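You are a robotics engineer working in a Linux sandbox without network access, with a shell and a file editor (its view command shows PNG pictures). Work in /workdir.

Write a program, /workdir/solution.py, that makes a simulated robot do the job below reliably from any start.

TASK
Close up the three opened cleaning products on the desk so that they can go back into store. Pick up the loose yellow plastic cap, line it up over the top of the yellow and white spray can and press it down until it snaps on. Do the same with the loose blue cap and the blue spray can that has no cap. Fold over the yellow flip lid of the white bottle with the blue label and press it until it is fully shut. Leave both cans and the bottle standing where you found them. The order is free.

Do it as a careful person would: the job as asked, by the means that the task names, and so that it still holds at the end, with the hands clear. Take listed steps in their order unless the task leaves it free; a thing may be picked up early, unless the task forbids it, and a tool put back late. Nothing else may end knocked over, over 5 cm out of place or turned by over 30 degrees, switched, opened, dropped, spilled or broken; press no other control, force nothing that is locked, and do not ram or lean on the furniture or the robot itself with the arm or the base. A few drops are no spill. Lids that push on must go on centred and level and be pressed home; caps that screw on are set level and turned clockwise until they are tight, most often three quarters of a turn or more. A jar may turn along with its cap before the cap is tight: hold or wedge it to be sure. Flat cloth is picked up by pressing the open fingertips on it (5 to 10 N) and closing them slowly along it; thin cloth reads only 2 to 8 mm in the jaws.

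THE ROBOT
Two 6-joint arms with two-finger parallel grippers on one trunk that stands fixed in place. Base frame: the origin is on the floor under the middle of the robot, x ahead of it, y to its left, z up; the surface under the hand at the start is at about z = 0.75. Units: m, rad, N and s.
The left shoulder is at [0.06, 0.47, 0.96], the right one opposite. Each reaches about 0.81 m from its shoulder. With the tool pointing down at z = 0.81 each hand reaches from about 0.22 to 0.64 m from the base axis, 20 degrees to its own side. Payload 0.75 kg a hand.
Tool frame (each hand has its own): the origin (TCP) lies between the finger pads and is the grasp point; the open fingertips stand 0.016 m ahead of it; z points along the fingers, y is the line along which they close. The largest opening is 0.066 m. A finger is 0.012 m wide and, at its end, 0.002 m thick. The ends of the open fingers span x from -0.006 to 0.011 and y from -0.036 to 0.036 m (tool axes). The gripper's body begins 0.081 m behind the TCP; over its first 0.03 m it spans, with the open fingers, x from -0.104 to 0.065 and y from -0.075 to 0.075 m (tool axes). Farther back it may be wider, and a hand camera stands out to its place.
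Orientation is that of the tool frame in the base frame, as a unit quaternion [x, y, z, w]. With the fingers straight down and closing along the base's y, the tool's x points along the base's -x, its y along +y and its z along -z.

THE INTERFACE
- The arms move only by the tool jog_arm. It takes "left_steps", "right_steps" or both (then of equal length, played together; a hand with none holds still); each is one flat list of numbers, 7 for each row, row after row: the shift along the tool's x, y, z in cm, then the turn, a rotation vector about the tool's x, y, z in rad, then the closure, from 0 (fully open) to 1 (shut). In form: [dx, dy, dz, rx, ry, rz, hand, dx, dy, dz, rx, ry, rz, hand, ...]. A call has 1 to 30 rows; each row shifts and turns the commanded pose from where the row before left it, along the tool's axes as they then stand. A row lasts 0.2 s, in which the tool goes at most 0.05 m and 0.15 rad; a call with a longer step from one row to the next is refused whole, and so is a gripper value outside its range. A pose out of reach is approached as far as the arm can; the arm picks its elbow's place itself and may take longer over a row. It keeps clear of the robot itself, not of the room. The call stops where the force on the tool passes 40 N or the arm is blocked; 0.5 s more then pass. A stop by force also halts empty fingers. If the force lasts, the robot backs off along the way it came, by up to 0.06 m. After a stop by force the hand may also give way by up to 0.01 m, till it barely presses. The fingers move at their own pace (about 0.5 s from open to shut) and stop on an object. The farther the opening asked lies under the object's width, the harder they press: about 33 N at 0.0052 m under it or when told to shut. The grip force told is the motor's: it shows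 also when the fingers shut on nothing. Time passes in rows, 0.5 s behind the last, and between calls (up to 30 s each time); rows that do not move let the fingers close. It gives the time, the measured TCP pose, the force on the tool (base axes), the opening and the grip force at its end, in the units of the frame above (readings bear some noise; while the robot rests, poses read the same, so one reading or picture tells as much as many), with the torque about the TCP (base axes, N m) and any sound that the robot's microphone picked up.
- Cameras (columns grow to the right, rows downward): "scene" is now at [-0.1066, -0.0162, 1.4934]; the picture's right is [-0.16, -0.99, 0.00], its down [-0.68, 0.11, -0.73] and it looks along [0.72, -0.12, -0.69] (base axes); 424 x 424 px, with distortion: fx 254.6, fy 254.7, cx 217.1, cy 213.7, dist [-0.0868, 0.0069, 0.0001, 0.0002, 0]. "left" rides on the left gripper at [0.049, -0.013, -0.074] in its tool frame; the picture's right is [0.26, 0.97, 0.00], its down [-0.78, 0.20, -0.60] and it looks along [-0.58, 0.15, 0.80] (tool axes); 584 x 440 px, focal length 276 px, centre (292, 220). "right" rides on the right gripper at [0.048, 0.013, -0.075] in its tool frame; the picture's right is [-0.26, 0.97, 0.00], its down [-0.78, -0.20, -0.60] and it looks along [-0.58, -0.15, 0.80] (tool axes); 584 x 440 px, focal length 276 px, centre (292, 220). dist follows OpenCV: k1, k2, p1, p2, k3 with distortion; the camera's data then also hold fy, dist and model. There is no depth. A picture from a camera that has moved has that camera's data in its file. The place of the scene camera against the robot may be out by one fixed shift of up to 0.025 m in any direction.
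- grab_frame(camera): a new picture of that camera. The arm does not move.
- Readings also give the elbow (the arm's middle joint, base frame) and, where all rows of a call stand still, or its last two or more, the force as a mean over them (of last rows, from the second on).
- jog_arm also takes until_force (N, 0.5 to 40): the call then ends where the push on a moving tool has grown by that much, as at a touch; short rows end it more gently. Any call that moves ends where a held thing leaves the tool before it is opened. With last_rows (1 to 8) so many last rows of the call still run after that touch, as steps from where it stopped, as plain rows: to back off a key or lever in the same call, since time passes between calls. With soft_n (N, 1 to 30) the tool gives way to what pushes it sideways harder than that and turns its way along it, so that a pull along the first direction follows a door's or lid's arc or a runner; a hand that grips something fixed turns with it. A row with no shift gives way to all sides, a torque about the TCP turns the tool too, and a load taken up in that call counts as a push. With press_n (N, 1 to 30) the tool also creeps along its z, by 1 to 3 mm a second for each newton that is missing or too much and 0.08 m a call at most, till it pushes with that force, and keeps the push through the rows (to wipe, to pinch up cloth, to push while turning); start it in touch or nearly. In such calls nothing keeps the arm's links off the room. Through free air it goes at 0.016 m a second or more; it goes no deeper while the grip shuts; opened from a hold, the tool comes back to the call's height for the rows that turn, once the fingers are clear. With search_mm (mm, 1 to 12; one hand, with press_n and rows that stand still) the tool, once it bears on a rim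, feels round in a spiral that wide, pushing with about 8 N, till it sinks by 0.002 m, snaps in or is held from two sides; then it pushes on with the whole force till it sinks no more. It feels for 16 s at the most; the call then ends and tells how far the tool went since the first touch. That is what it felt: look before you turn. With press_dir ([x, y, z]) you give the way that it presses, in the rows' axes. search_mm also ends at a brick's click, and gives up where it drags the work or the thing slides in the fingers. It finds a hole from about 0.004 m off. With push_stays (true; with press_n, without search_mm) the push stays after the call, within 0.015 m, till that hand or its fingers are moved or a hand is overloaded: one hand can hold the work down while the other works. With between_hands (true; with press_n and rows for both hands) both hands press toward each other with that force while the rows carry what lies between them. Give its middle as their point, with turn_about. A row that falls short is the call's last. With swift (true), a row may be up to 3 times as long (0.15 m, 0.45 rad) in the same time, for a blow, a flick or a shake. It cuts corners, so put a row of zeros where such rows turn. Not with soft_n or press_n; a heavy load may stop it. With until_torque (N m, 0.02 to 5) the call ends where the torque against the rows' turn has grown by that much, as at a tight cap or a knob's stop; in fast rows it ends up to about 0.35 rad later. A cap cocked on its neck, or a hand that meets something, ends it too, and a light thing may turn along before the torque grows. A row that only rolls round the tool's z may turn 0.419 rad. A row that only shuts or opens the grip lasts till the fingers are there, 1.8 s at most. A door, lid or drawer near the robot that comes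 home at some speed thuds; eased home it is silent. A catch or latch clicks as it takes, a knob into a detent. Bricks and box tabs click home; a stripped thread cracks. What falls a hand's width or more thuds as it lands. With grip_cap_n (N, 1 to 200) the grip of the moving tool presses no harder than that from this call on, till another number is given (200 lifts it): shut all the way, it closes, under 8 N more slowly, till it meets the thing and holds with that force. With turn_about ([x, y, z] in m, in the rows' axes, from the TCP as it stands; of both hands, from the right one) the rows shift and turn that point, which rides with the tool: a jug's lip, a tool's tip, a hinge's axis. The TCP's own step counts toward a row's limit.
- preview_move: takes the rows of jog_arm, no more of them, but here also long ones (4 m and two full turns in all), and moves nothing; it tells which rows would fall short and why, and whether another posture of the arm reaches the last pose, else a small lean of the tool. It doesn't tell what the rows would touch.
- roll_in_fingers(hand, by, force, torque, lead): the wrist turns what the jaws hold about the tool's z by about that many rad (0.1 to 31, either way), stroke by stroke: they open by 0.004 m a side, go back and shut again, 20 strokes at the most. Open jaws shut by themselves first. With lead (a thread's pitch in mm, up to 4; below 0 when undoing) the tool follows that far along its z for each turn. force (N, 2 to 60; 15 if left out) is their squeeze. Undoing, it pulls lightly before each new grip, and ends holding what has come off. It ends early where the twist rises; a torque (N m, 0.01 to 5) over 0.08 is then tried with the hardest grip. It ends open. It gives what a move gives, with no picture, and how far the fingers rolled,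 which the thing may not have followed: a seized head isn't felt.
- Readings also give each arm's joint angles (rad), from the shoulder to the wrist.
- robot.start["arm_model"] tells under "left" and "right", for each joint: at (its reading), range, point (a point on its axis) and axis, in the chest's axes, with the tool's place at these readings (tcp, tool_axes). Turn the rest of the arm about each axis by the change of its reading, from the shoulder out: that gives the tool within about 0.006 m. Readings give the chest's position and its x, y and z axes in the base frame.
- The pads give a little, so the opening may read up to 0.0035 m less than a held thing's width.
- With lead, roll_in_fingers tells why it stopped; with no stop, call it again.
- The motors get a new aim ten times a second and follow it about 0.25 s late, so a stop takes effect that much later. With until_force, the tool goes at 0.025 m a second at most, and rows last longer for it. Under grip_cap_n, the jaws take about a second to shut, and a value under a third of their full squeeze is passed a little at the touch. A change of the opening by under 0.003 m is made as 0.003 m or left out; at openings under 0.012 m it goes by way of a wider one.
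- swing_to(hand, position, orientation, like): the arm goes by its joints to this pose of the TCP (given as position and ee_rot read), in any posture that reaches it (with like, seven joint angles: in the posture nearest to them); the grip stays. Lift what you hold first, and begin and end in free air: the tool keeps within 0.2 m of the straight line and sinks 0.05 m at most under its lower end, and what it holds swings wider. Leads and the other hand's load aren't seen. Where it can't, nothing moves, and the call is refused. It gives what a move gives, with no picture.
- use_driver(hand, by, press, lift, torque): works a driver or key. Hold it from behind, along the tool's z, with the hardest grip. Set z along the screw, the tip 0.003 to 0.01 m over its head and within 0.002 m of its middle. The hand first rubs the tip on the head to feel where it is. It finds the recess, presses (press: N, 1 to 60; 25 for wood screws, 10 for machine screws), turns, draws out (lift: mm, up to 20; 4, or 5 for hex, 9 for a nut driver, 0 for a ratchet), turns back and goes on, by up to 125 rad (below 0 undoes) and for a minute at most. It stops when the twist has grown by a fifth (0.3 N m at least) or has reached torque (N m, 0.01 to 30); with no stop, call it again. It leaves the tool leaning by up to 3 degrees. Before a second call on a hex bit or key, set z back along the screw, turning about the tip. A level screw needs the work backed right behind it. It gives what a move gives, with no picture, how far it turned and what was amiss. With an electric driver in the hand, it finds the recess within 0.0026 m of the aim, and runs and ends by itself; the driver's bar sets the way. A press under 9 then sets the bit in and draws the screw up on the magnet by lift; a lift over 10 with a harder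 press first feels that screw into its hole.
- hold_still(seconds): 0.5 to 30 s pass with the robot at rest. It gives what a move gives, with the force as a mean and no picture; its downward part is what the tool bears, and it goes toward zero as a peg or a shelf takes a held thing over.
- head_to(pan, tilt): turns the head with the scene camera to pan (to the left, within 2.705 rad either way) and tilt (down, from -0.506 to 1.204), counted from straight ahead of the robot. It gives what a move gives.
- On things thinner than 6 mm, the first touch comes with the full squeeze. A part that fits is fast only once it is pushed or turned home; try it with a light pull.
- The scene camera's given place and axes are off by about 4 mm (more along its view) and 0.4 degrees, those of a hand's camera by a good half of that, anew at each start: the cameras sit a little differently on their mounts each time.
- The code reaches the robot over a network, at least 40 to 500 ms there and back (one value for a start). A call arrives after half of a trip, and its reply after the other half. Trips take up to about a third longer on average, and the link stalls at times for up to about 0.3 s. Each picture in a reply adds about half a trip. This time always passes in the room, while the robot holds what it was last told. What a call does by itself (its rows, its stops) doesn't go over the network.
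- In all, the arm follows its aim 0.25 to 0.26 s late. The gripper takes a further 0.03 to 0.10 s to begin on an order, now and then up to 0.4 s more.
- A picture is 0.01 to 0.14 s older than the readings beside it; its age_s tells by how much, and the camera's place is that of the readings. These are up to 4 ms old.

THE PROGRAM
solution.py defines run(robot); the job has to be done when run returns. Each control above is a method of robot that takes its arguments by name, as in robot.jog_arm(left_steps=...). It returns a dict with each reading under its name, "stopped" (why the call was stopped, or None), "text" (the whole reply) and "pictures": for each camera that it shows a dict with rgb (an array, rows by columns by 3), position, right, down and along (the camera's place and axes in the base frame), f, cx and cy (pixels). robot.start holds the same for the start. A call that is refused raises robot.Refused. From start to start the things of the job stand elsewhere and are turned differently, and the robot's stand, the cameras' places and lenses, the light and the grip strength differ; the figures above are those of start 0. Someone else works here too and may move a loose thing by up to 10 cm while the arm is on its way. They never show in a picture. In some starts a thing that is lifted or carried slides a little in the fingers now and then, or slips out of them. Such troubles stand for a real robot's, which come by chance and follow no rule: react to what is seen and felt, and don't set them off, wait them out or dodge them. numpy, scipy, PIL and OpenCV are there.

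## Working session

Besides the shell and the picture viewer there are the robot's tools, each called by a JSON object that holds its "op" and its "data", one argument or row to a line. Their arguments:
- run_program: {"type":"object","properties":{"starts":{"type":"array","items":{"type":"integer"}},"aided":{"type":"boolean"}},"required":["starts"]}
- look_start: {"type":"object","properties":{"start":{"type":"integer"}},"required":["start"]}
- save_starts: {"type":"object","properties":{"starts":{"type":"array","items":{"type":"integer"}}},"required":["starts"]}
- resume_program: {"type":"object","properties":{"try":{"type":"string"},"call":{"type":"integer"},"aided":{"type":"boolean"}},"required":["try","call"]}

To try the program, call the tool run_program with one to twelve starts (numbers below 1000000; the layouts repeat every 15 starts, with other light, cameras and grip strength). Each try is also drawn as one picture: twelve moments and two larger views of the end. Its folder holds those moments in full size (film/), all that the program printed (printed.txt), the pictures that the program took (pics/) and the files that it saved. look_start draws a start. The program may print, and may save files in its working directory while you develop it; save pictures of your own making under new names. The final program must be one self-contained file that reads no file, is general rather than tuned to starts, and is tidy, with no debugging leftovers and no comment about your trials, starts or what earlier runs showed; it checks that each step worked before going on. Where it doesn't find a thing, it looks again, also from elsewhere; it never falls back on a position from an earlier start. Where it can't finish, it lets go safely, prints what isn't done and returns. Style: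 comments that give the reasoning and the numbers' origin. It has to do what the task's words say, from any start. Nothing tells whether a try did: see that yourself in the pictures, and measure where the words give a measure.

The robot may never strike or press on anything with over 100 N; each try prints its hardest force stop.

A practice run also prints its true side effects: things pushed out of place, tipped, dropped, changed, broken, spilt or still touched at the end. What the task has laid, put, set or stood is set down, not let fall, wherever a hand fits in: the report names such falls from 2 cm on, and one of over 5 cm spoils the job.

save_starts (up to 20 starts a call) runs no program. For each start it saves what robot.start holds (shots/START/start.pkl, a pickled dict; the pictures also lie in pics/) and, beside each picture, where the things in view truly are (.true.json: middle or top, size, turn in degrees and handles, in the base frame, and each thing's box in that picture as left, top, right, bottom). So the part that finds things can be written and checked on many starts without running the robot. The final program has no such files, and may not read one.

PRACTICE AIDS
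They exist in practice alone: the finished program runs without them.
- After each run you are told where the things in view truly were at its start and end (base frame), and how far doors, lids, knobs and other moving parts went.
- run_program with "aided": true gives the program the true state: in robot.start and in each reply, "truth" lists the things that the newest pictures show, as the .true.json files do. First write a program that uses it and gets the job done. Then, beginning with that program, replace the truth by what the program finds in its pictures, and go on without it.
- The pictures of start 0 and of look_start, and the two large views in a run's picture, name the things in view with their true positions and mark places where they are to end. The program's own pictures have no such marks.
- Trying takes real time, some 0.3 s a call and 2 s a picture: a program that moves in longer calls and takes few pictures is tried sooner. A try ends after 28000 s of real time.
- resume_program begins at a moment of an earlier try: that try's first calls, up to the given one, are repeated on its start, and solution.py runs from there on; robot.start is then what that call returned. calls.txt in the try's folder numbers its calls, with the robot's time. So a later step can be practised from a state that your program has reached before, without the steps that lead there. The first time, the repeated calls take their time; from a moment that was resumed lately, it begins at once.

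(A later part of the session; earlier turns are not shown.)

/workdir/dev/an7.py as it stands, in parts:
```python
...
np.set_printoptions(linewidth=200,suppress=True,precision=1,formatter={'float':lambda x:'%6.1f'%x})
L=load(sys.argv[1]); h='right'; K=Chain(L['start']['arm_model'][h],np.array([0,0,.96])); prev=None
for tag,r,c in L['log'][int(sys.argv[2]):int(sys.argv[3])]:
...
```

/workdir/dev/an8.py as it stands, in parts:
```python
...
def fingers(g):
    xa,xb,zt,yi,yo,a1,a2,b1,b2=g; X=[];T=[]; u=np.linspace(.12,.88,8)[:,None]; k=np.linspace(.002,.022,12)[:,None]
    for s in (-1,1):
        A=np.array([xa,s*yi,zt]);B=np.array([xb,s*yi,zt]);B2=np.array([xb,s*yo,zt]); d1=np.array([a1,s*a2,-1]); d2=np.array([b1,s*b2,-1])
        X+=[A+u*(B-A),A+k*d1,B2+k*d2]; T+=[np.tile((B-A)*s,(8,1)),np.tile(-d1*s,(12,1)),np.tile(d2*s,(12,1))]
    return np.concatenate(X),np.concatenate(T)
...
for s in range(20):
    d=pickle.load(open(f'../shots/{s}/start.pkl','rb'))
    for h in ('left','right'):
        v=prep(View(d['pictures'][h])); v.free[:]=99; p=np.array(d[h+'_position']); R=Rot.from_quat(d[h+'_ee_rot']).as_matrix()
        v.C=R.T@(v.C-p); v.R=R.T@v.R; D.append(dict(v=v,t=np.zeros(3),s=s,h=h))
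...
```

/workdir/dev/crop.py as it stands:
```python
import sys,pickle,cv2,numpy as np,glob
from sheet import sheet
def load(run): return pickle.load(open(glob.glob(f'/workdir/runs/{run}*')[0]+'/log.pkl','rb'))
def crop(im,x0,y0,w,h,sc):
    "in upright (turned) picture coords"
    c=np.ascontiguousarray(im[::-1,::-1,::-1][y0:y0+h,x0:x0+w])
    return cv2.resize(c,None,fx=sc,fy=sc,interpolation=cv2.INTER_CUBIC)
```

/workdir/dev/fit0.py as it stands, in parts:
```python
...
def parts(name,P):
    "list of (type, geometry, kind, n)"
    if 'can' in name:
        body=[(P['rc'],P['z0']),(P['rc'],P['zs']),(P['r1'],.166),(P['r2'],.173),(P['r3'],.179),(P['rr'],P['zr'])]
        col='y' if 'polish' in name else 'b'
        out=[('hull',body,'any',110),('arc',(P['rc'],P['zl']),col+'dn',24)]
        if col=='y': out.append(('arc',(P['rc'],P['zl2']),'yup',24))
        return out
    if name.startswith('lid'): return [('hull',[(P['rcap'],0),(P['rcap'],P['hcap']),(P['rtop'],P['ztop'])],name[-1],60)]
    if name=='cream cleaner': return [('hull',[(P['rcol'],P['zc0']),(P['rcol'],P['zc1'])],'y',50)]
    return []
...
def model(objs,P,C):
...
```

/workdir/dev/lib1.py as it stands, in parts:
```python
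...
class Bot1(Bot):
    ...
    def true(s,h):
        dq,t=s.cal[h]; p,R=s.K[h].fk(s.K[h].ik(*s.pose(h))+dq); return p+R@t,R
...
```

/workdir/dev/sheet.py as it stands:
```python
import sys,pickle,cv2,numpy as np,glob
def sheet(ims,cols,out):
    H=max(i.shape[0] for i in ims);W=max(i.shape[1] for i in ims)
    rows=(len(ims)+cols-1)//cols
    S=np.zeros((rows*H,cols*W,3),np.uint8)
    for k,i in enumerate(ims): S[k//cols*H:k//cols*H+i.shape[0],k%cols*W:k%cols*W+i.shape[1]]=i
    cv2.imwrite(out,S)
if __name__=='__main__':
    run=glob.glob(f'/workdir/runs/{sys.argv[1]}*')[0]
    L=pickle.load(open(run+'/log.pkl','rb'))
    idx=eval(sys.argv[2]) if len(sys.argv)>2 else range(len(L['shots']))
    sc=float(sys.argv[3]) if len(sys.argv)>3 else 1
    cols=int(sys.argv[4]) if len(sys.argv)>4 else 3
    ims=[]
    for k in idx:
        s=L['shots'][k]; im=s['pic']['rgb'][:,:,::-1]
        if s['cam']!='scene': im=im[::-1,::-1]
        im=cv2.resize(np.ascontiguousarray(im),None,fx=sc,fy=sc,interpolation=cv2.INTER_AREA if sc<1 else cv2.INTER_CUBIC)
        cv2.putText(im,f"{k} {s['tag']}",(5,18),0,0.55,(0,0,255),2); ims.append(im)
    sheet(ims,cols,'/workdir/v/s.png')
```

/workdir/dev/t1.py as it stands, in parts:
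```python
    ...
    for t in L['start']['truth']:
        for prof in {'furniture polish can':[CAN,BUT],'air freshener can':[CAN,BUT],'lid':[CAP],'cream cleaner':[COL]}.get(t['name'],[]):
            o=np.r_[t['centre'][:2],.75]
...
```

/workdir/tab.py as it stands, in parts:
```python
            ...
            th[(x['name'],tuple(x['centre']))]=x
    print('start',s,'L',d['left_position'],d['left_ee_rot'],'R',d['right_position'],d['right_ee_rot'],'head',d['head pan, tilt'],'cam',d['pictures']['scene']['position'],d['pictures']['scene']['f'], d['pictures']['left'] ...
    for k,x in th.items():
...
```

View /workdir/v/s.png

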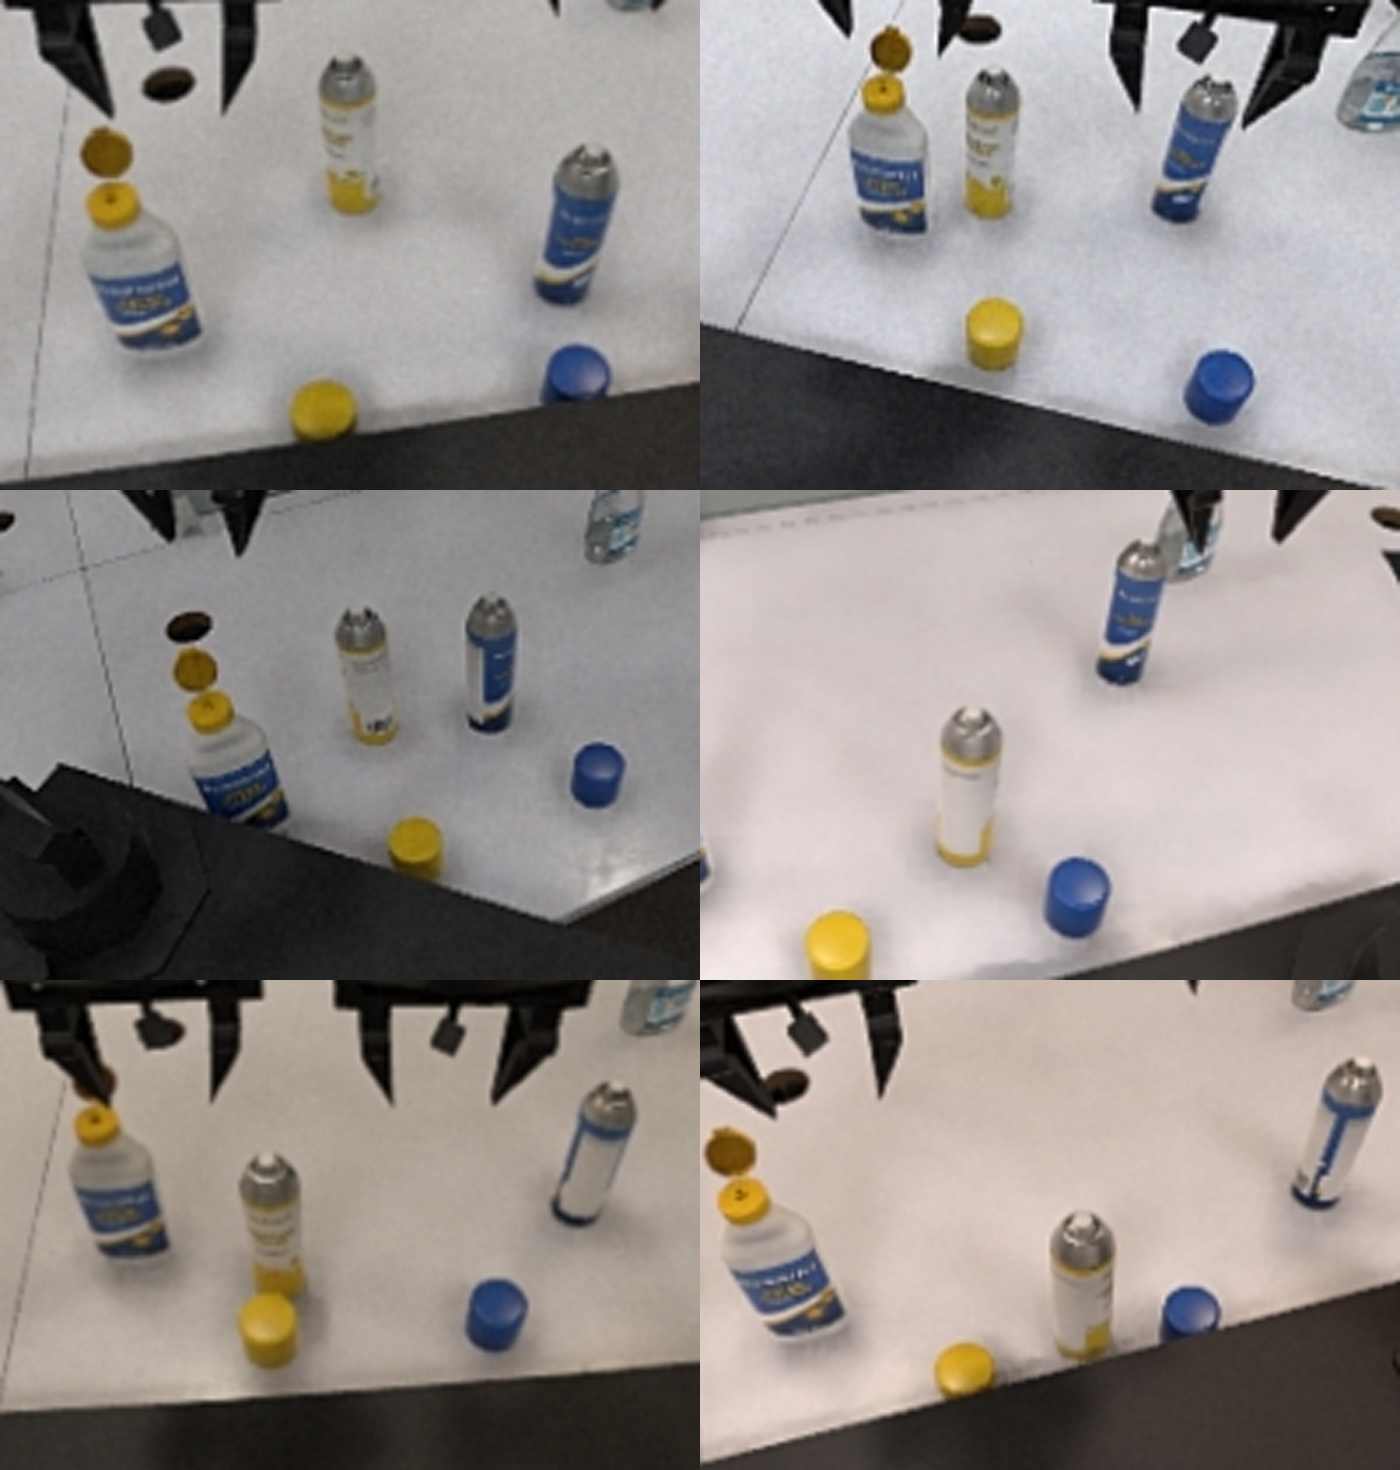

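```bash
mkdir -p /workdir/src && cd /workdir/src && cat > a_head.py <<'E'
"""Shut the bottle's flip lid and snap the two loose caps onto their spray cans.

The arms' readings are off by some millimetres and degrees, more than a cap forgives.  So the
program fits the known outlines of the things to every picture and keeps one Kalman filter over
the things' places, the offsets of the joints and the mounts of the cameras.  All moves are
planned in that corrected frame and closed on the joint readings.

Units are m, rad, N and px.  A pose is a 4 x 4 matrix; most functions take whole stacks of them.
"""
import cv2
import numpy as np
from scipy.spatial.transform import Rotation

X, Y, Z = np.eye(3)
NIL = np.zeros(3)


# ---------------------------------------------------------------------------------- geometry

def frame(turn=NIL, shift=NIL):
    """Pose from a rotation vector and a shift."""
    turn, shift = np.broadcast_arrays(turn, shift)
    pose = np.zeros(turn.shape[:-1] + (4, 4))
    matrices = Rotation.from_rotvec(np.array(turn, float).reshape(-1, 3)).as_matrix()
    pose[..., :3, :3] = matrices.reshape(turn.shape + (3,))
    pose[..., :3, 3], pose[..., 3, 3] = shift, 1
    return pose


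def about(axis, angle, shift=NIL):
    return frame(np.multiply.outer(angle, axis), shift)


def shifted(pose, shift):
    return frame(shift=shift) @ pose


def place(pose):
    return pose[..., :3, 3]


def apply(pose, points):
    return points @ np.swapaxes(pose[..., :3, :3], -1, -2) + pose[..., None, :3, 3]


def turn_of(pose):
    return Rotation.from_matrix(pose[..., :3, :3]).as_rotvec()


def length(vectors):
    return np.linalg.norm(vectors, axis=-1)


def hand_pose(point, yaw, lean):
    """Fingers down at a point, the camera looking towards yaw, the fingers swung ahead by lean."""
    return about(Z, yaw, point) @ about(Y, np.pi - np.asarray(lean))


class Chain:
    """Kinematics of one arm: swivel, shoulder, elbow and a roll-pitch-roll wrist."""

    MOVING = [0, 1, 3, 4, 5, 6]   # the third of the seven listed joints is fixed

    def __init__(self, model, chest):
        points = np.array(model["point"]) + chest
        self.sense = np.sign(model["axis"][0][2])
        self.shoulder = points[1]
        upper = points[3] - points[1]
        self.links = length([upper, points[5] - points[3], model["tcp"] + chest - points[5]])
        # The elbow is cranked: the line to it stands at an angle to the shoulder's reading.
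        upper = about(Z, -self.sense * model["at"][0])[:3, :3] @ upper
        self.crank = np.arctan2(upper[0], upper[2]) - model["at"][1]
        self.low, self.high = np.array(model["range"])[self.MOVING].T
        # Keep off the stretched elbow and the straight wrist, where the arm loses a direction.
        self.low[2], self.low[4] = self.crank + 0.35, 0.3

    def elbow(self, q):
        return (about(Z, self.sense * q[..., 0], self.shoulder) @ about(Y, q[..., 1] + self.crank)
                @ about(Y, q[..., 2] - self.crank, self.links[0] * Z))

    def tool(self, q):
        return (self.elbow(q) @ about(Z, self.sense * q[..., 3], self.links[1] * Z)
                @ about(Y, q[..., 4]) @ about(Z, self.sense * q[..., 5], NIL)
                @ frame(shift=self.links[2] * Z))

    def joints(self, pose):
        """Joint angles with the elbow up; a pose too far away comes out with a straight elbow."""
        upper, fore, hand = self.links
        wrist = place(pose) - hand * pose[..., :3, 2] - self.shoulder
        swivel = np.arctan2(wrist[..., 1], wrist[..., 0])
        cos = np.clip((length(wrist) ** 2 - upper ** 2 - fore ** 2) / (2 * upper * fore), -1, 1)
        bend = np.arccos(cos)
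        lift = (np.arctan2(length(wrist[..., :2]), wrist[..., 2])
                - np.arctan2(fore * np.sin(bend), upper + fore * cos))
        rest = about(Y, -lift - bend) @ about(Z, -swivel) @ pose
        return np.stack([self.sense * swivel, lift - self.crank, bend + self.crank,
                         self.sense * np.arctan2(rest[..., 1, 2], rest[..., 0, 2]),
                         np.arccos(np.clip(rest[..., 2, 2], -1, 1)),
                         self.sense * np.arctan2(rest[..., 2, 1], -rest[..., 2, 0])], axis=-1)

    def leeway(self, q):
        """Angle by which the tightest joint stays inside its range."""
        return np.minimum(q - self.low, self.high - q).min(axis=-1)

E
cat > b_shape.py <<'E'

# ------------------------------------------------------------------------------------ shapes

PLAIN, YELLOW, BLUE = 0, 1, -1   # colours, by their sign on the yellow-blue axis


class Round:
    """A convex solid of revolution, given by the corners (radius, height) of its profile.

    Seen from an eye, each face of the profile is in view over some angle to either side of the
    eye's bearing.  The outline runs along a face at that angle and along a rim to the next one.
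    `counts` and `colours` go with these stretches (rim, face, rim, ...); `bands` are the edges of
    painted rings on the first face, as (height, colour, 1 if the colour lies above else -1).
    """

    def __init__(self, profile, counts, colours, bands=()):
        self.profile = np.array(profile)
        self.radius, self.top = self.profile.max(axis=0)
        # Knots: radius, height, face whose angle applies (0 is the bottom) and share of it.
        knots = [(r, z, i + j, 1) for i, (r, z) in enumerate(profile) for j in (0, 1)]
        runs = [(knots[i], knots[i + 1], n, colours[i], 1) for i, n in enumerate(counts)]
        runs += [((profile[0][0], z, 1, 0), (profile[0][0], z, 1, 0.85), 7, colour, side)
                 for z, colour, side in bands]
        rows = [(*a, *b, (k + 0.5) / n, 1 / n, colour, side, i < len(counts))
                for i, (a, b, n, colour, side) in enumerate(runs) for k in range(n)]
        rows = np.array(rows * 2, float)
        self.start, self.end = rows[:, :4].T, rows[:, 4:8].T
        self.along, self.share, self.colour, self.side, self.outer = rows[:, 8:].T
        self.mirror = np.repeat([1, -1], len(rows) // 2)

    def outline(self, eye):
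        """Short strokes on the outline, as their two ends, running anticlockwise to the eye."""
        r, z = self.profile.T
        distance, height = length(eye[:, :2])[:, None] + 1e-9, eye[:, 2:]
        graze = (r[:-1] + np.diff(r) / np.diff(z) * (height - z[:-1])) / distance
        angles = np.hstack([np.pi * (height < z[0]), np.arccos(np.clip(graze, -1, 1)),
                            np.pi * (height > z[-1])])
        first, last = (angles[:, knot[2].astype(int)] * knot[3] for knot in (self.start, self.end))
        bearing = np.arctan2(eye[:, 1:2], eye[:, :1])
        ends = []
        for half in (-0.5, 0.5):
            t = self.along + half * self.mirror * self.share / STROKE
            r, z = self.start[:2] + t * (self.end[:2] - self.start[:2])
            phi = (bearing + self.mirror * (first + t * (last - first)))
            ends.append(np.stack(np.broadcast_arrays(r * np.cos(phi), r * np.sin(phi), z), -1))
        return ends


class Fingertips:
    """The edges of the two open fingertips that the hand's camera sees, in the tool frame."""

    def __init__(self):
        strokes = []
        for side in (-1, 1):
            corners = np.array(FINGER_EDGE)[::side] * [1, side, 1]
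            for a, b in zip(corners, corners[1:]):
                strokes += [(a + t * (b - a), (b - a) / 7) for t in np.linspace(0.15, 0.85, 7)]
        middle, run = np.swapaxes(strokes, 0, 1)
        self.ends = [middle + half * run / STROKE for half in (-0.5, 0.5)]
        self.colour, self.side = np.zeros(len(run)), np.ones(len(run))

    def outline(self, eye):
        return self.ends


STROKE = 10   # a stroke is this many times shorter than the piece of outline it stands for

# Sizes of the products and the fingers, measured from pictures taken all round them.
FINGER_EDGE = [(-0.0093, 0.0352, -0.0055), (-0.0016, 0.0332, 0.0165), (0.0082, 0.0342, 0.0165),
               (0.0128, 0.0447, -0.0055)]
CAN_PROFILE = [(0.0269, 0.0018), (0.0269, 0.1605), (0.0248, 0.166), (0.0213, 0.173),
               (0.0167, 0.1815)]
CAN_HEIGHT = 0.195      # to the top of the spray button
LABEL_TOP = 0.1603
YELLOW_BAND = 0.1534    # lower edge of the yellow ring at the top of that label
CAP_PROFILE = [(0.0272, 0.0), (0.0272, 0.044), (0.0265, 0.0486)]
CAP_SEAT = 0.164        # height of a snapped-on cap's rim over the can's foot
COLLAR_PROFILE = [(0.0194, 0.1908), (0.0194, 0.2043)]
HINGE = np.array([0.020, 0.0, 0.207])   # from the bottle's foot, x pointing to the hinge's side
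LID_PROFILE = [(0.0194, -0.001), (0.0194, 0.007)]   # heights over the hinge when it is shut
BOTTLE_PROFILE = [(0.042, 0.0), (0.042, 0.15), (0.02, 0.19)]   # a round hull of the flat body


def can_shape(colour):
    bands = [(LABEL_TOP, colour, -1)] + [(YELLOW_BAND, colour, 1)] * (colour == YELLOW)
    return Round(CAN_PROFILE, [8, 12, 1, 2, 1, 2, 1, 2, 5], [colour] + [PLAIN] * 8, bands)


def cap_shape(colour):
    return Round(CAP_PROFILE, [10, 8, 3, 1, 10], [colour] * 5)


COLLAR = Round(COLLAR_PROFILE, [8, 3, 8], [YELLOW] * 3)
LID = Round(LID_PROFILE, [8, 2, 8], [YELLOW] * 3)
BOTTLE_BODY = Round(BOTTLE_PROFILE, [6, 2, 4, 2, 4], [PLAIN] * 5)

E
cat > c_picture.py <<'E'

# ---------------------------------------------------------------------------------- pictures

def sample(image, pixels):
    pixels = pixels.astype(np.float32)
    return cv2.remap(image, pixels[..., 0], pixels[..., 1], cv2.INTER_LINEAR,
                     borderMode=cv2.BORDER_REPLICATE)


class Picture:
    """One camera picture with its lens and the maps that the fitting needs."""

    WAYS = 12   # edge directions told apart in the search

    def __init__(self, camera, data):
        self.camera = camera
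        self.pose = frame(shift=data["position"])
        axes = np.column_stack([data["right"], data["down"], data["along"]])
        self.pose[:3, :3] = Rotation.from_matrix(axes).as_matrix()
        self.focal = np.array([data["f"], data.get("fy", data["f"])])
        self.centre = np.array([data["cx"], data["cy"]]) - 0.5   # pixels count from their middles
        self.radial = data.get("dist", [0, 0])[:2]
        self.size = np.array(data["rgb"].shape[1::-1])

        # The brighter part of any view is the white desk: it gives exposure and colour cast.
        rgb = data["rgb"].astype(np.float32)
        soft = cv2.GaussianBlur(rgb, (0, 0), 1.5)
        bright = soft.mean(axis=2) >= np.percentile(soft.mean(axis=2), 60)
        red, green, blue = cv2.split(rgb / np.maximum(np.median(soft[bright], axis=0), 1))
        light, yellow = (red + green + blue) / 3, (red + green) / 2 - blue
        self.channels = np.dstack([light, yellow])

        # The robot is black; whatever black reaches in from the border may hide something.
        light, yellow = cv2.split(cv2.GaussianBlur(self.channels, (0, 0), 0.8))
        black = ((light < 0.25) & (abs(yellow) < 0.05)).astype(np.uint8)
        black = cv2.morphologyEx(black, cv2.MORPH_OPEN, np.ones((5, 5), np.uint8))
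        black[[0, -1]] = black[:, [0, -1]] = 1
        labels = cv2.connectedComponents(black)[1]
        self.robot = cv2.dilate((labels == labels[0, 0]).astype(np.uint8), np.ones((5, 5))) > 0

        # Edge strength (0 to 1) for each colour and each direction in which that colour ends.
        tint = yellow / (light + 0.1)
        angles = np.arange(self.WAYS) * 2 * np.pi / self.WAYS
        self.edge_maps = np.zeros((3, self.WAYS) + light.shape, np.float32)
        for colour, image, full in ((PLAIN, light, 0.06), (YELLOW, np.clip(tint, 0.05, 0.8), 0.08),
                                    (BLUE, np.clip(-tint, 0.05, 0.8), 0.08)):
            slope = [cv2.Sobel(image, cv2.CV_32F, *axis) / 8 for axis in ((1, 0), (0, 1))]
            steepest = np.hypot(*slope)
            for way, angle in enumerate(angles):
                fall = -slope[0] * float(np.cos(angle)) - slope[1] * float(np.sin(angle))
                fall = abs(fall) if colour == PLAIN else fall
                self.edge_maps[colour, way] = np.clip((3 * fall - 2 * steepest) / full, 0, 1)
        self.spread_maps = {}

    def project(self, points):
        """Pixels of points in the camera's frame; what lies behind it lands far outside."""
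        flat = np.clip(points[..., :2] / np.maximum(points[..., 2:], 1e-4), -2, 2)
        r2 = np.minimum((flat ** 2).sum(axis=-1, keepdims=True), 3)
        return flat * (1 + self.radial[0] * r2 + self.radial[1] * r2 ** 2) * self.focal + self.centre

    def lookup(self, pixels):
        """Row and column indices of pixels, held inside the picture."""
        column, row = np.moveaxis(np.clip(np.rint(pixels), 0, self.size - 1).astype(int), -1, 0)
        return row, column

    def edge_near(self, pixels, normals, colours, spread):
        """Strength of the best edge of the right colour and direction within `spread` pixels."""
        if spread not in self.spread_maps:
            box = np.ones((2 * spread + 1,) * 2, np.uint8)
            self.spread_maps[spread] = np.array([[cv2.blur(cv2.dilate(one, box), (spread + 1,) * 2)
                                                  for one in maps] for maps in self.edge_maps])
        ways = np.rint(np.arctan2(normals[..., 1], normals[..., 0]) * self.WAYS / (2 * np.pi))
        return self.spread_maps[spread][(colours.astype(int), ways.astype(int), *self.lookup(pixels))]

    def find_edges(self, pixels, normals, colours, reach):
        """The edge nearest to each pixel along its normal: its place and a weight from 0 to 1."""
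        steps = np.arange(-reach - 1.5, reach + 1.6, 0.5)
        line = pixels[:, None] + steps[:, None] * normals[:, None]
        sideways = normals[:, None, ::-1] * [1, -1]
        profile = sum(sample(self.channels, line + k * sideways) for k in (-1, 0, 1)) / 3
        slope, steps = (profile[:, 4:] - profile[:, :-4]) / 2, steps[2:-2]
        strength = np.where(colours[:, None] == PLAIN, length(slope),
                            np.maximum(-colours[:, None] * slope[..., 1], 0))
        before, middle, after = strength[:, :-2], strength[:, 1:-1], strength[:, 2:]
        peaks = middle * ((middle >= before) & (middle > after))
        best = np.arange(len(pixels)), np.argmax(peaks * np.exp(-(steps[1:-1] / reach) ** 2 * 1.5), 1)
        # A parabola through the peak places it between the half-pixel samples.
        bend = np.minimum(before[best] - 2 * middle[best] + after[best], -1e-9)
        offset = steps[1:-1][best[1]] + np.clip((before[best] - after[best]) / bend / 4, -0.25, 0.25)
        # The grain gives slopes of up to 0.01 a pixel.
        return pixels + offset[:, None] * normals, np.clip((peaks[best] - 0.01) / 0.025, 0, 1)

E
cat > d_world.py <<'E'

# --------------------------------------------------------------------------------- the world

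class Thing:
    """A can or a cap.  Its state is a shift and a turn from `base`, in the frame of `holder`."""

    def __init__(self, name, shape, height, slot):
        self.name, self.shape, self.height, self.slot = name, shape, height, slot
        self.radius = getattr(shape, "radius", 0)
        self.holder = None      # "desk", a hand's name or another thing; None while not found
        self.base = frame()

    def parts(self, pose, states):
        """The solids whose outlines are fitted, with their poses."""
        return [(self.shape, pose)]

    def bulk(self, pose, states):
        """The solids that hide what lies behind."""
        return self.parts(pose, states)


class Bottle(Thing):
    """Told by its yellow collar and lid.  The last number of its state is the lid's angle."""

    def parts(self, pose, states):
        lid = about(Y, states[:, self.slot][:, 6], HINGE) @ frame(shift=-HINGE[0] * X)
        return [(COLLAR, pose), (LID, pose @ lid)]

    def bulk(self, pose, states):
        return self.parts(pose, states) + [(BOTTLE_BODY, pose)]


class Sight:
    """A thing's outline in a picture, for each of a stack of states."""

    def __init__(self, world, picture, thing, states, solids=None):
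        to_camera = np.linalg.inv(world.camera(picture, states))
        pose = world.pose(thing, states)
        ends, shapes = [], []
        for shape, part in (solids or thing.parts)(pose, states):
            part = to_camera @ part
            eye = -np.einsum("hij,hi->hj", part[:, :3, :3], place(part))
            ends.append([picture.project(apply(part, end)) for end in shape.outline(eye)])
            shapes.append(shape)
        first, last = np.concatenate(ends, axis=2)
        self.pieces = [(end[0][0], shape) for end, shape in zip(ends, shapes)]
        self.colours = np.concatenate([shape.colour for shape in shapes])
        self.sides = np.concatenate([shape.side for shape in shapes])
        self.lengths = length(last - first) * STROKE
        self.normals = (last - first)[..., ::-1] * [-STROKE, STROKE] / (self.lengths[..., None] + 1e-9)
        self.pixels = (first + last) / 2 + states[:, None, world.slots["halo"]] * self.normals
        self.distance = length((place(pose) - place(np.linalg.inv(to_camera)))[:, :2])
        # A stroke counts by the length it stands for, but no more than a usual one.
        self.weights = np.minimum(self.lengths / (np.median(self.lengths[0]) + 1e-9), 1)

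    def silhouettes(self, picture, margin):
        """A mask of each solid in the first state, grown by a margin."""
        for pixels, shape in self.pieces:
            mask = np.zeros(picture.robot.shape, np.uint8)
            hull = cv2.convexHull(np.rint(pixels).astype(np.int32))
            cv2.fillConvexPoly(mask, hull, 1)
            cv2.polylines(mask, [hull], True, 1, 2 * margin)
            yield mask > 0


class Belief:
    """A Gaussian over the state."""

    def __init__(self, mean, covariance):
        self.mean, self.covariance = mean, covariance

    def root(self):
        values, vectors = np.linalg.eigh(self.covariance)
        return vectors * np.sqrt(np.maximum(values, 0))

    def widened(self, slot, sigmas):
        extra = np.zeros(len(self.mean))
        extra[slot] = np.square(sigmas)
        return Belief(self.mean, self.covariance + np.diag(extra))

    def restarted(self, slot, values, sigmas):
        mean, covariance = self.mean.copy(), self.covariance.copy()
        mean[slot] = values
        covariance[slot] = covariance[:, slot] = 0
        return Belief(mean, covariance).widened(slot, sigmas)

    def given(self, slopes, targets):
        """The belief after measuring slopes @ state = targets with unit noise, and its misfit
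        (minus twice the log of the evidence)."""
        root = self.root()
        slopes, errors = slopes @ root, targets - slopes @ self.mean
        firmness = np.eye(len(root)) + slopes.T @ slopes
        step = np.linalg.solve(firmness, slopes.T @ errors)
        misfit = errors @ (errors - slopes @ step) + np.linalg.slogdet(firmness)[1]
        return Belief(self.mean + root @ step, root @ np.linalg.solve(firmness, root.T)), misfit


class World:
    """What is believed about the robot's errors and the things' places, and its upkeep."""

    # One sigma of what is unknown at first, from the robot's data: the hands lie 2 to 6 degrees
    # from their readings, nearly all of it in the wrist; the cameras sit some 4 mm and 0.4 degrees
    # off, the scene camera up to 25 mm more.  Mounts are a turn and a shift in the camera's axes.
    JOINTS = np.radians([1.0, 0.6, 0.6, 2.3, 2.3, 3.0])
    HAND_MOUNT = [0.004] * 3 + [0.002, 0.002, 0.005]
    SCENE_MOUNT = [0.006] * 3 + [0.012] * 3
    SLACK = [0.002] * 3 + [0.0006] * 3   # what changes from picture to picture, such as sag
    HALO = 0.3                           # blur makes all outlines look this much fatter or thinner
    MOVED = np.array([0.05, 0.05, 0, 0, 0, 0.3, 0])   # someone may shift a thing by 0.1 m

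    def __init__(self, start):
        sigmas, self.slots = [], {}

        def add(name, values):
            self.slots[name] = slice(len(sigmas), len(sigmas) + len(values))
            sigmas.extend(values)
            return self.slots[name]

        self.chains, self.mounts, self.fingers = {}, {}, {}
        for side in ("left", "right"):
            self.chains[side] = Chain(start["arm_model"][side], np.array(start["chest position"]))
            self.mounts[side] = (np.linalg.inv(read_pose(start, side))
                                 @ Picture(side, start["pictures"][side]).pose)
            add(side, self.JOINTS)
            add(side + " mount", self.HAND_MOUNT)
        add("scene mount", self.SCENE_MOUNT)
        add("slack", self.SLACK)
        add("halo", [self.HALO])
        add("desk", [0.008])
        slot = add("fingers", [0] * 7)
        for side in self.chains:
            self.fingers[side] = Thing("fingers", Fingertips(), 0, slot)
            self.fingers[side].holder = side
        self.cans, self.caps = {}, {}
        for colour, word in ((YELLOW, "yellow"), (BLUE, "blue")):
            self.cans[colour] = Thing(word + " can", can_shape(colour), CAN_HEIGHT,
                                      add(word + " can", [0] * 7))
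            self.caps[colour] = Thing(word + " cap", cap_shape(colour), CAP_PROFILE[-1][1],
                                      add(word + " cap", [0] * 7))
        self.bottle = Bottle("bottle", BOTTLE_BODY, HINGE[2], add("bottle", [0] * 7))
        self.things = [*self.cans.values(), self.bottle, *self.caps.values()]
        self.belief = Belief(np.zeros(len(sigmas)), np.diag(np.square(sigmas)))
        self.readings = {side: chain.joints(read_pose(start, side))
                         for side, chain in self.chains.items()}
        self.random = np.random.default_rng(0)

    # Poses, for a stack of states.

    def tool(self, side, states):
        return self.chains[side].tool(self.readings[side] + states[..., self.slots[side]])

    def camera(self, picture, states):
        side = picture.camera
        pose = picture.pose if side == "scene" else self.tool(side, states) @ self.mounts[side]
        error = states[:, self.slots[side + " mount"]] + states[:, self.slots["slack"]]
        return pose @ frame(error[:, :3], error[:, 3:])

    def pose(self, thing, states=None):
        states = self.belief.mean if states is None else states
        if isinstance(thing.holder, Thing):
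            holder = self.pose(thing.holder, states)
        elif thing.holder in self.chains:
            holder = self.tool(thing.holder, states)
        else:
            holder = frame(shift=(DESK_HEIGHT + states[..., self.slots["desk"]]) * Z)
        own = states[..., thing.slot]
        return holder @ frame(own[..., 3:6], own[..., :3]) @ thing.base

    def put(self, thing, holder, values, sigmas, base=frame()):
        thing.holder, thing.base = holder, base
        self.belief = self.belief.restarted(thing.slot, values, sigmas)

    # Fitting.

    def screen(self, picture, thing, state):
        """For each pixel, the distance from which on it is hidden by the robot or another thing."""
        screen = np.full(picture.robot.shape, np.inf)
        screen[[0, -1]] = screen[:, [0, -1]] = -1
        if thing.holder == picture.camera:
            return screen
        screen[picture.robot] = -1
        for other in self.things:
            if other.holder and other not in (thing, thing.holder):
                sight = Sight(self, picture, other, state[None], other.bulk)
                # Two things cannot stand within 0.03 m of each other, so that counts as hidden too.
                behind = -1 if other.holder == picture.camera else sight.distance[0] - 0.03
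                for mask in sight.silhouettes(picture, 3):
                    screen[mask] = np.minimum(screen[mask], behind)
        return screen

    def search(self, picture, thing, belief, screen):
        """The state, drawn from the belief and refined, whose outline meets the most edges."""
        root = belief.root()

        def scores(draws, spread):
            sight = Sight(self, picture, thing, belief.mean + draws @ root.T)
            shown = screen[picture.lookup(sight.pixels)] > sight.distance[:, None]
            strength = picture.edge_near(sight.pixels, sight.normals * sight.sides[:, None],
                                         sight.colours, spread)
            weights = sight.weights * np.where(sight.colours == PLAIN, 0.4, 1)
            return (weights * np.where(shown, strength, 0.2)).sum(1) / (weights.sum(1) + 1e-9)

        def noise(count):
            return self.random.normal(size=(count, len(root)))

        trial = Sight(self, picture, thing, belief.mean + noise(40) @ root.T)
        scatter = length(trial.pixels.std(axis=0)).max()
        if scatter < 3:
            return belief.mean
        spread = int(np.clip(np.median(trial.lengths.sum(axis=1)) / 60, 2, 8))
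        draws = 1.3 * noise(int(np.clip(6 * (scatter / spread) ** 2, 500, 20000)))
        jitter = np.array([0.5, 2 * spread / scatter, spread / scatter / 2]).clip(0, 0.5)
        for spread in (spread, spread, max(spread // 2, 1), 1, 1):
            merit = np.concatenate([scores(some, spread)
                                    for some in np.array_split(draws, len(draws) // 500)])
            best = draws[np.argsort(-merit)[:30]]
            draws = np.vstack([best] + [np.tile(best, (8, 1)) + size * noise(240) for size in jitter])
            jitter = jitter * 0.6
        return belief.mean + root @ best[0]

    def lock(self, picture, thing, belief, screen):
        """Fit the outline to the picture's edges.  Gives the linear measurement that they make,
        or None if too little of the outline is borne out."""
        state = self.search(picture, thing, belief, screen)
        nudges = np.vstack([np.zeros(len(state)), 1e-5 * np.eye(len(state))])
        for reach in (6, 4, 3, 2, 2):
            sight = Sight(self, picture, thing, state + nudges)
            pixels, normals = sight.pixels[0], sight.normals[0]
            edges, strength = picture.find_edges(pixels, normals, sight.colours * sight.sides, reach)
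            shown = sight.weights[0] * (screen[picture.lookup(pixels)] > sight.distance[0])
            gaps = ((edges - sight.pixels) * normals).sum(axis=-1)
            slopes = (gaps[0] - gaps[1:]).T / 1e-5
            # Neighbouring strokes err alike, so each counts as good to 1 px only.
            weights = np.sqrt(shown * strength / (1 + (3 * gaps[0] / reach) ** 2))
            measurement = weights[:, None] * slopes, weights * (gaps[0] + slopes @ state)
            state = belief.given(*measurement)[0].mean
        borne = shown * (abs(gaps[0]) < 1) * (strength > 0.3)
        tinted = (sight.colours != PLAIN) | (thing.name == "fingers")
        self.report = dict(sight=sight, borne=borne, shown=shown, edges=edges, gaps=gaps[0],
                           seen=shown[tinted].sum() / sight.weights[0][tinted].sum(),
                           good=borne[tinted].sum() / (shown[tinted].sum() + 1e-9),
                           all=borne.sum() / (shown.sum() + 1e-9))
        if self.report["seen"] > 0.3 and self.report["good"] > 0.6 and self.report["all"] > 0.5:
            return measurement
        return None

    def observe(self, picture, wanted=()):
        """Learn from a picture; gives the things that it shows.  The wanted ones are also looked
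        for where someone may have moved them."""
        if picture.camera in self.chains:
            tool = picture.pose @ np.linalg.inv(self.mounts[picture.camera])
            self.readings[picture.camera] = self.chains[picture.camera].joints(tool)
        prior = self.belief.restarted(self.slots["slack"], 0, self.SLACK)
        prior = prior.restarted(self.slots["halo"], 0, self.HALO)
        belief, seen = prior, {}
        self.reports = []
        for thing in [*wanted, *(t for t in self.things if t.holder and t not in wanted)]:
            screen = self.screen(picture, thing, belief.mean)
            guesses = [belief]
            if thing in wanted and thing.holder == "desk":
                guesses.append(belief.widened(thing.slot, self.MOVED))
            for guess in guesses:
                measurement = self.lock(picture, thing, guess, screen)
                self.reports.append((thing.name, bool(measurement), self.report))
                if measurement:
                    seen[thing], belief = measurement, guess.given(*measurement)[0]
                    break
        if seen:
            # A thing counts as moved if that explains the picture far (e to the 5) better.
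            measurement = [np.concatenate(column) for column in zip(*seen.values())]
            self.belief, misfit = prior.given(*measurement)
            for thing in seen:
                belief, other = prior.widened(thing.slot, self.MOVED).given(*measurement)
                if thing.holder == "desk" and other < misfit - 10:
                    self.belief, misfit = belief, other
                    self.reports.append((thing.name + " moved", True, None))
        return list(seen)


DESK_HEIGHT = 0.75   # as told; the filter refines it


def read_pose(reply, side):
    return frame(Rotation.from_quat(reply[side + "_ee_rot"]).as_rotvec(), reply[side + "_position"])

E
cat > /workdir/dev/build.sh <<'E'
cd /workdir/src && cat [a-z]_*.py > /workdir/dev/sol.py
E
sh /workdir/dev/build.sh
cat > /workdir/dev/tv.py <<'E'
import sys,pickle,json,time,glob,cv2,numpy as np
from sol import *
from sheet import sheet
from crop import load
np.set_printoptions(linewidth=200,suppress=True,precision=2)
def truth_of(truth):
    out={}
    for t in truth:
        n={'furniture polish can':'yellow can','air freshener can':'blue can','cream cleaner':'bottle'}.get(t['name'])
        if n: out[n]=np.array(t['centre'])
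    return out,[np.array(t['centre']) for t in truth if t['name']=='lid']
def terr(w,thing,truth):
    T,caps=truth_of(truth); p=place(w.pose(thing))[:2]
    c=caps if 'cap' in thing.name else [T[thing.name]] if thing.name in T else []
    return min([p-x[:2] for x in c],key=length)*1000 if len(c) else None
def draw(data,reports,sc=1,flip=False):
    im=cv2.resize(np.ascontiguousarray(data['rgb'][:,:,::-1]),None,fx=sc,fy=sc,interpolation=cv2.INTER_CUBIC)
    for name,ok,r in reports:
        if r is None: continue
        for p,b,s in zip((r['sight'].pixels[0]+.5)*sc-.5,r['borne'],r['shown']):
            if s>.05: cv2.circle(im,(int(round(p[0])),int(round(p[1]))),1,((0,255,0) if ok else (255,255,0)) if b>0 else (0,0,255) if ok else (255,0,255),-1)
    return np.ascontiguousarray(im[::-1,::-1]) if flip else im
def rep(reports): return ' | '.join(f"{n} {'OK' if ok else '--'} "+(f"{r['seen']:.2f}/{r['good']:.2f}/{r['all']:.2f}" if r else '') for n,ok,r in reports if r is None or r['seen']>0.05)
def survey(w,pic):
    reports=[]
    for t in w.things:
        w.put(t,'desk',[.4,0,0,0,0,0,1.9],[.15,.3,0,0,0,1.5*(t is w.bottle),.25*(t is w.bottle)])
        m=w.lock(pic,t,w.belief,w.screen(pic,t,w.belief.mean)); reports.append((t.name,bool(m),w.report))
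        if m: w.belief=w.belief.given(*m)[0]
        else: t.holder=None
    return reports
if __name__=='__main__':
    ims=[]
    for s in eval(sys.argv[1]):
        d=pickle.load(open(f'../shots/{s}/start.pkl','rb')); truth=json.load(open(f'../shots/{s}/pics/000_scene.true.json'))['things']
        t0=time.time(); w=World(d); pic=Picture('scene',d['pictures']['scene']); R=survey(w,pic)
        print(s,f'{time.time()-t0:.1f}s',rep(R)); print('     ',[terr(w,t,truth) if t.holder else None for t in w.things],w.belief.mean[w.bottle.slot][5:])
        ims.append(draw(d['pictures']['scene'],R,2)[250:700,100:750])
    sheet(ims,2,'/workdir/v/s.png')
E
cd /workdir/dev && OMP_NUM_THREADS=1 python3 tv.py "[1,4,7,8,10,12]"
```

```text
1 3.8s yellow can OK 1.00/0.70/0.81 | blue can OK 1.00/0.94/0.94 | bottle OK 1.00/1.00/1.00 | yellow cap OK 0.62/0.94/0.94 | blue cap OK 1.00/0.70/0.70
      [array([16.94,  2.12]), array([15.31, -0.07]), array([19.37,  6.13]), array([14.67,  5.03]), array([12.49,  1.73])] [-0.01  1.99]
4 3.0s yellow can OK 1.00/0.78/0.81 | blue can OK 1.00/1.00/0.95 | bottle OK 1.00/0.97/0.97 | yellow cap OK 1.00/1.00/1.00 | blue cap OK 1.00/1.00/1.00
      [array([ 4.67, 13.74]), array([ 9.1, 12.1]), array([ 6.01, 15.41]), array([ 3.97, 11.69]), array([5.33, 8.86])] [-0.01  1.97]
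7 2.8s yellow can OK 1.00/0.68/0.79 | blue can OK 1.00/0.85/0.93 | bottle OK 1.00/0.97/0.97 | yellow cap OK 1.00/0.78/0.78 | blue cap OK 1.00/1.00/1.00
      [array([ 4.57, -5.89]), array([ 8.11, -4.47]), array([ 5.51, -5.84]), array([ 7.73, -5.26]), array([ 163.67, -161.24])] [-2.31  1.71]
8 3.4s yellow can OK 1.00/0.70/0.78 | blue can OK 1.00/1.00/0.95 | bottle OK 1.00/0.96/0.96 | yellow cap OK 1.00/1.00/1.00 | blue cap OK 1.00/1.00/1.00
      [array([2.97, 0.75]), array([ 8.02, -2.66]), None, array([  3.55, 222.4 ]), array([ 3.68, -0.05])] [-0.  2.]
10 2.6s yellow can OK 1.00/0.61/0.78 | blue can -- 1.00/0.48/0.70 | bottle OK 1.00/0.93/0.93 | yellow cap OK 1.00/1.00/1.00 | blue cap OK 1.00/0.98/0.98
      [array([ 4.35, -4.78]), None, array([ 3.81, -3.13]), array([ 2.73, -5.03]), array([ 4.95, -9.05])] [3.49 1.74]
12 2.5s yellow can OK 1.00/0.70/0.82 | blue can OK 1.00/0.69/0.79 | bottle OK 1.00/1.00/1.00 | yellow cap OK 1.00/0.65/0.65 | blue cap OK 1.00/0.65/0.65
      [array([7.29, 0.84]), array([10.  , -1.94]), array([8.62, 2.95]), array([7.37, 2.27]), array([ 6.67, -1.09])] [0.01 1.97]
```

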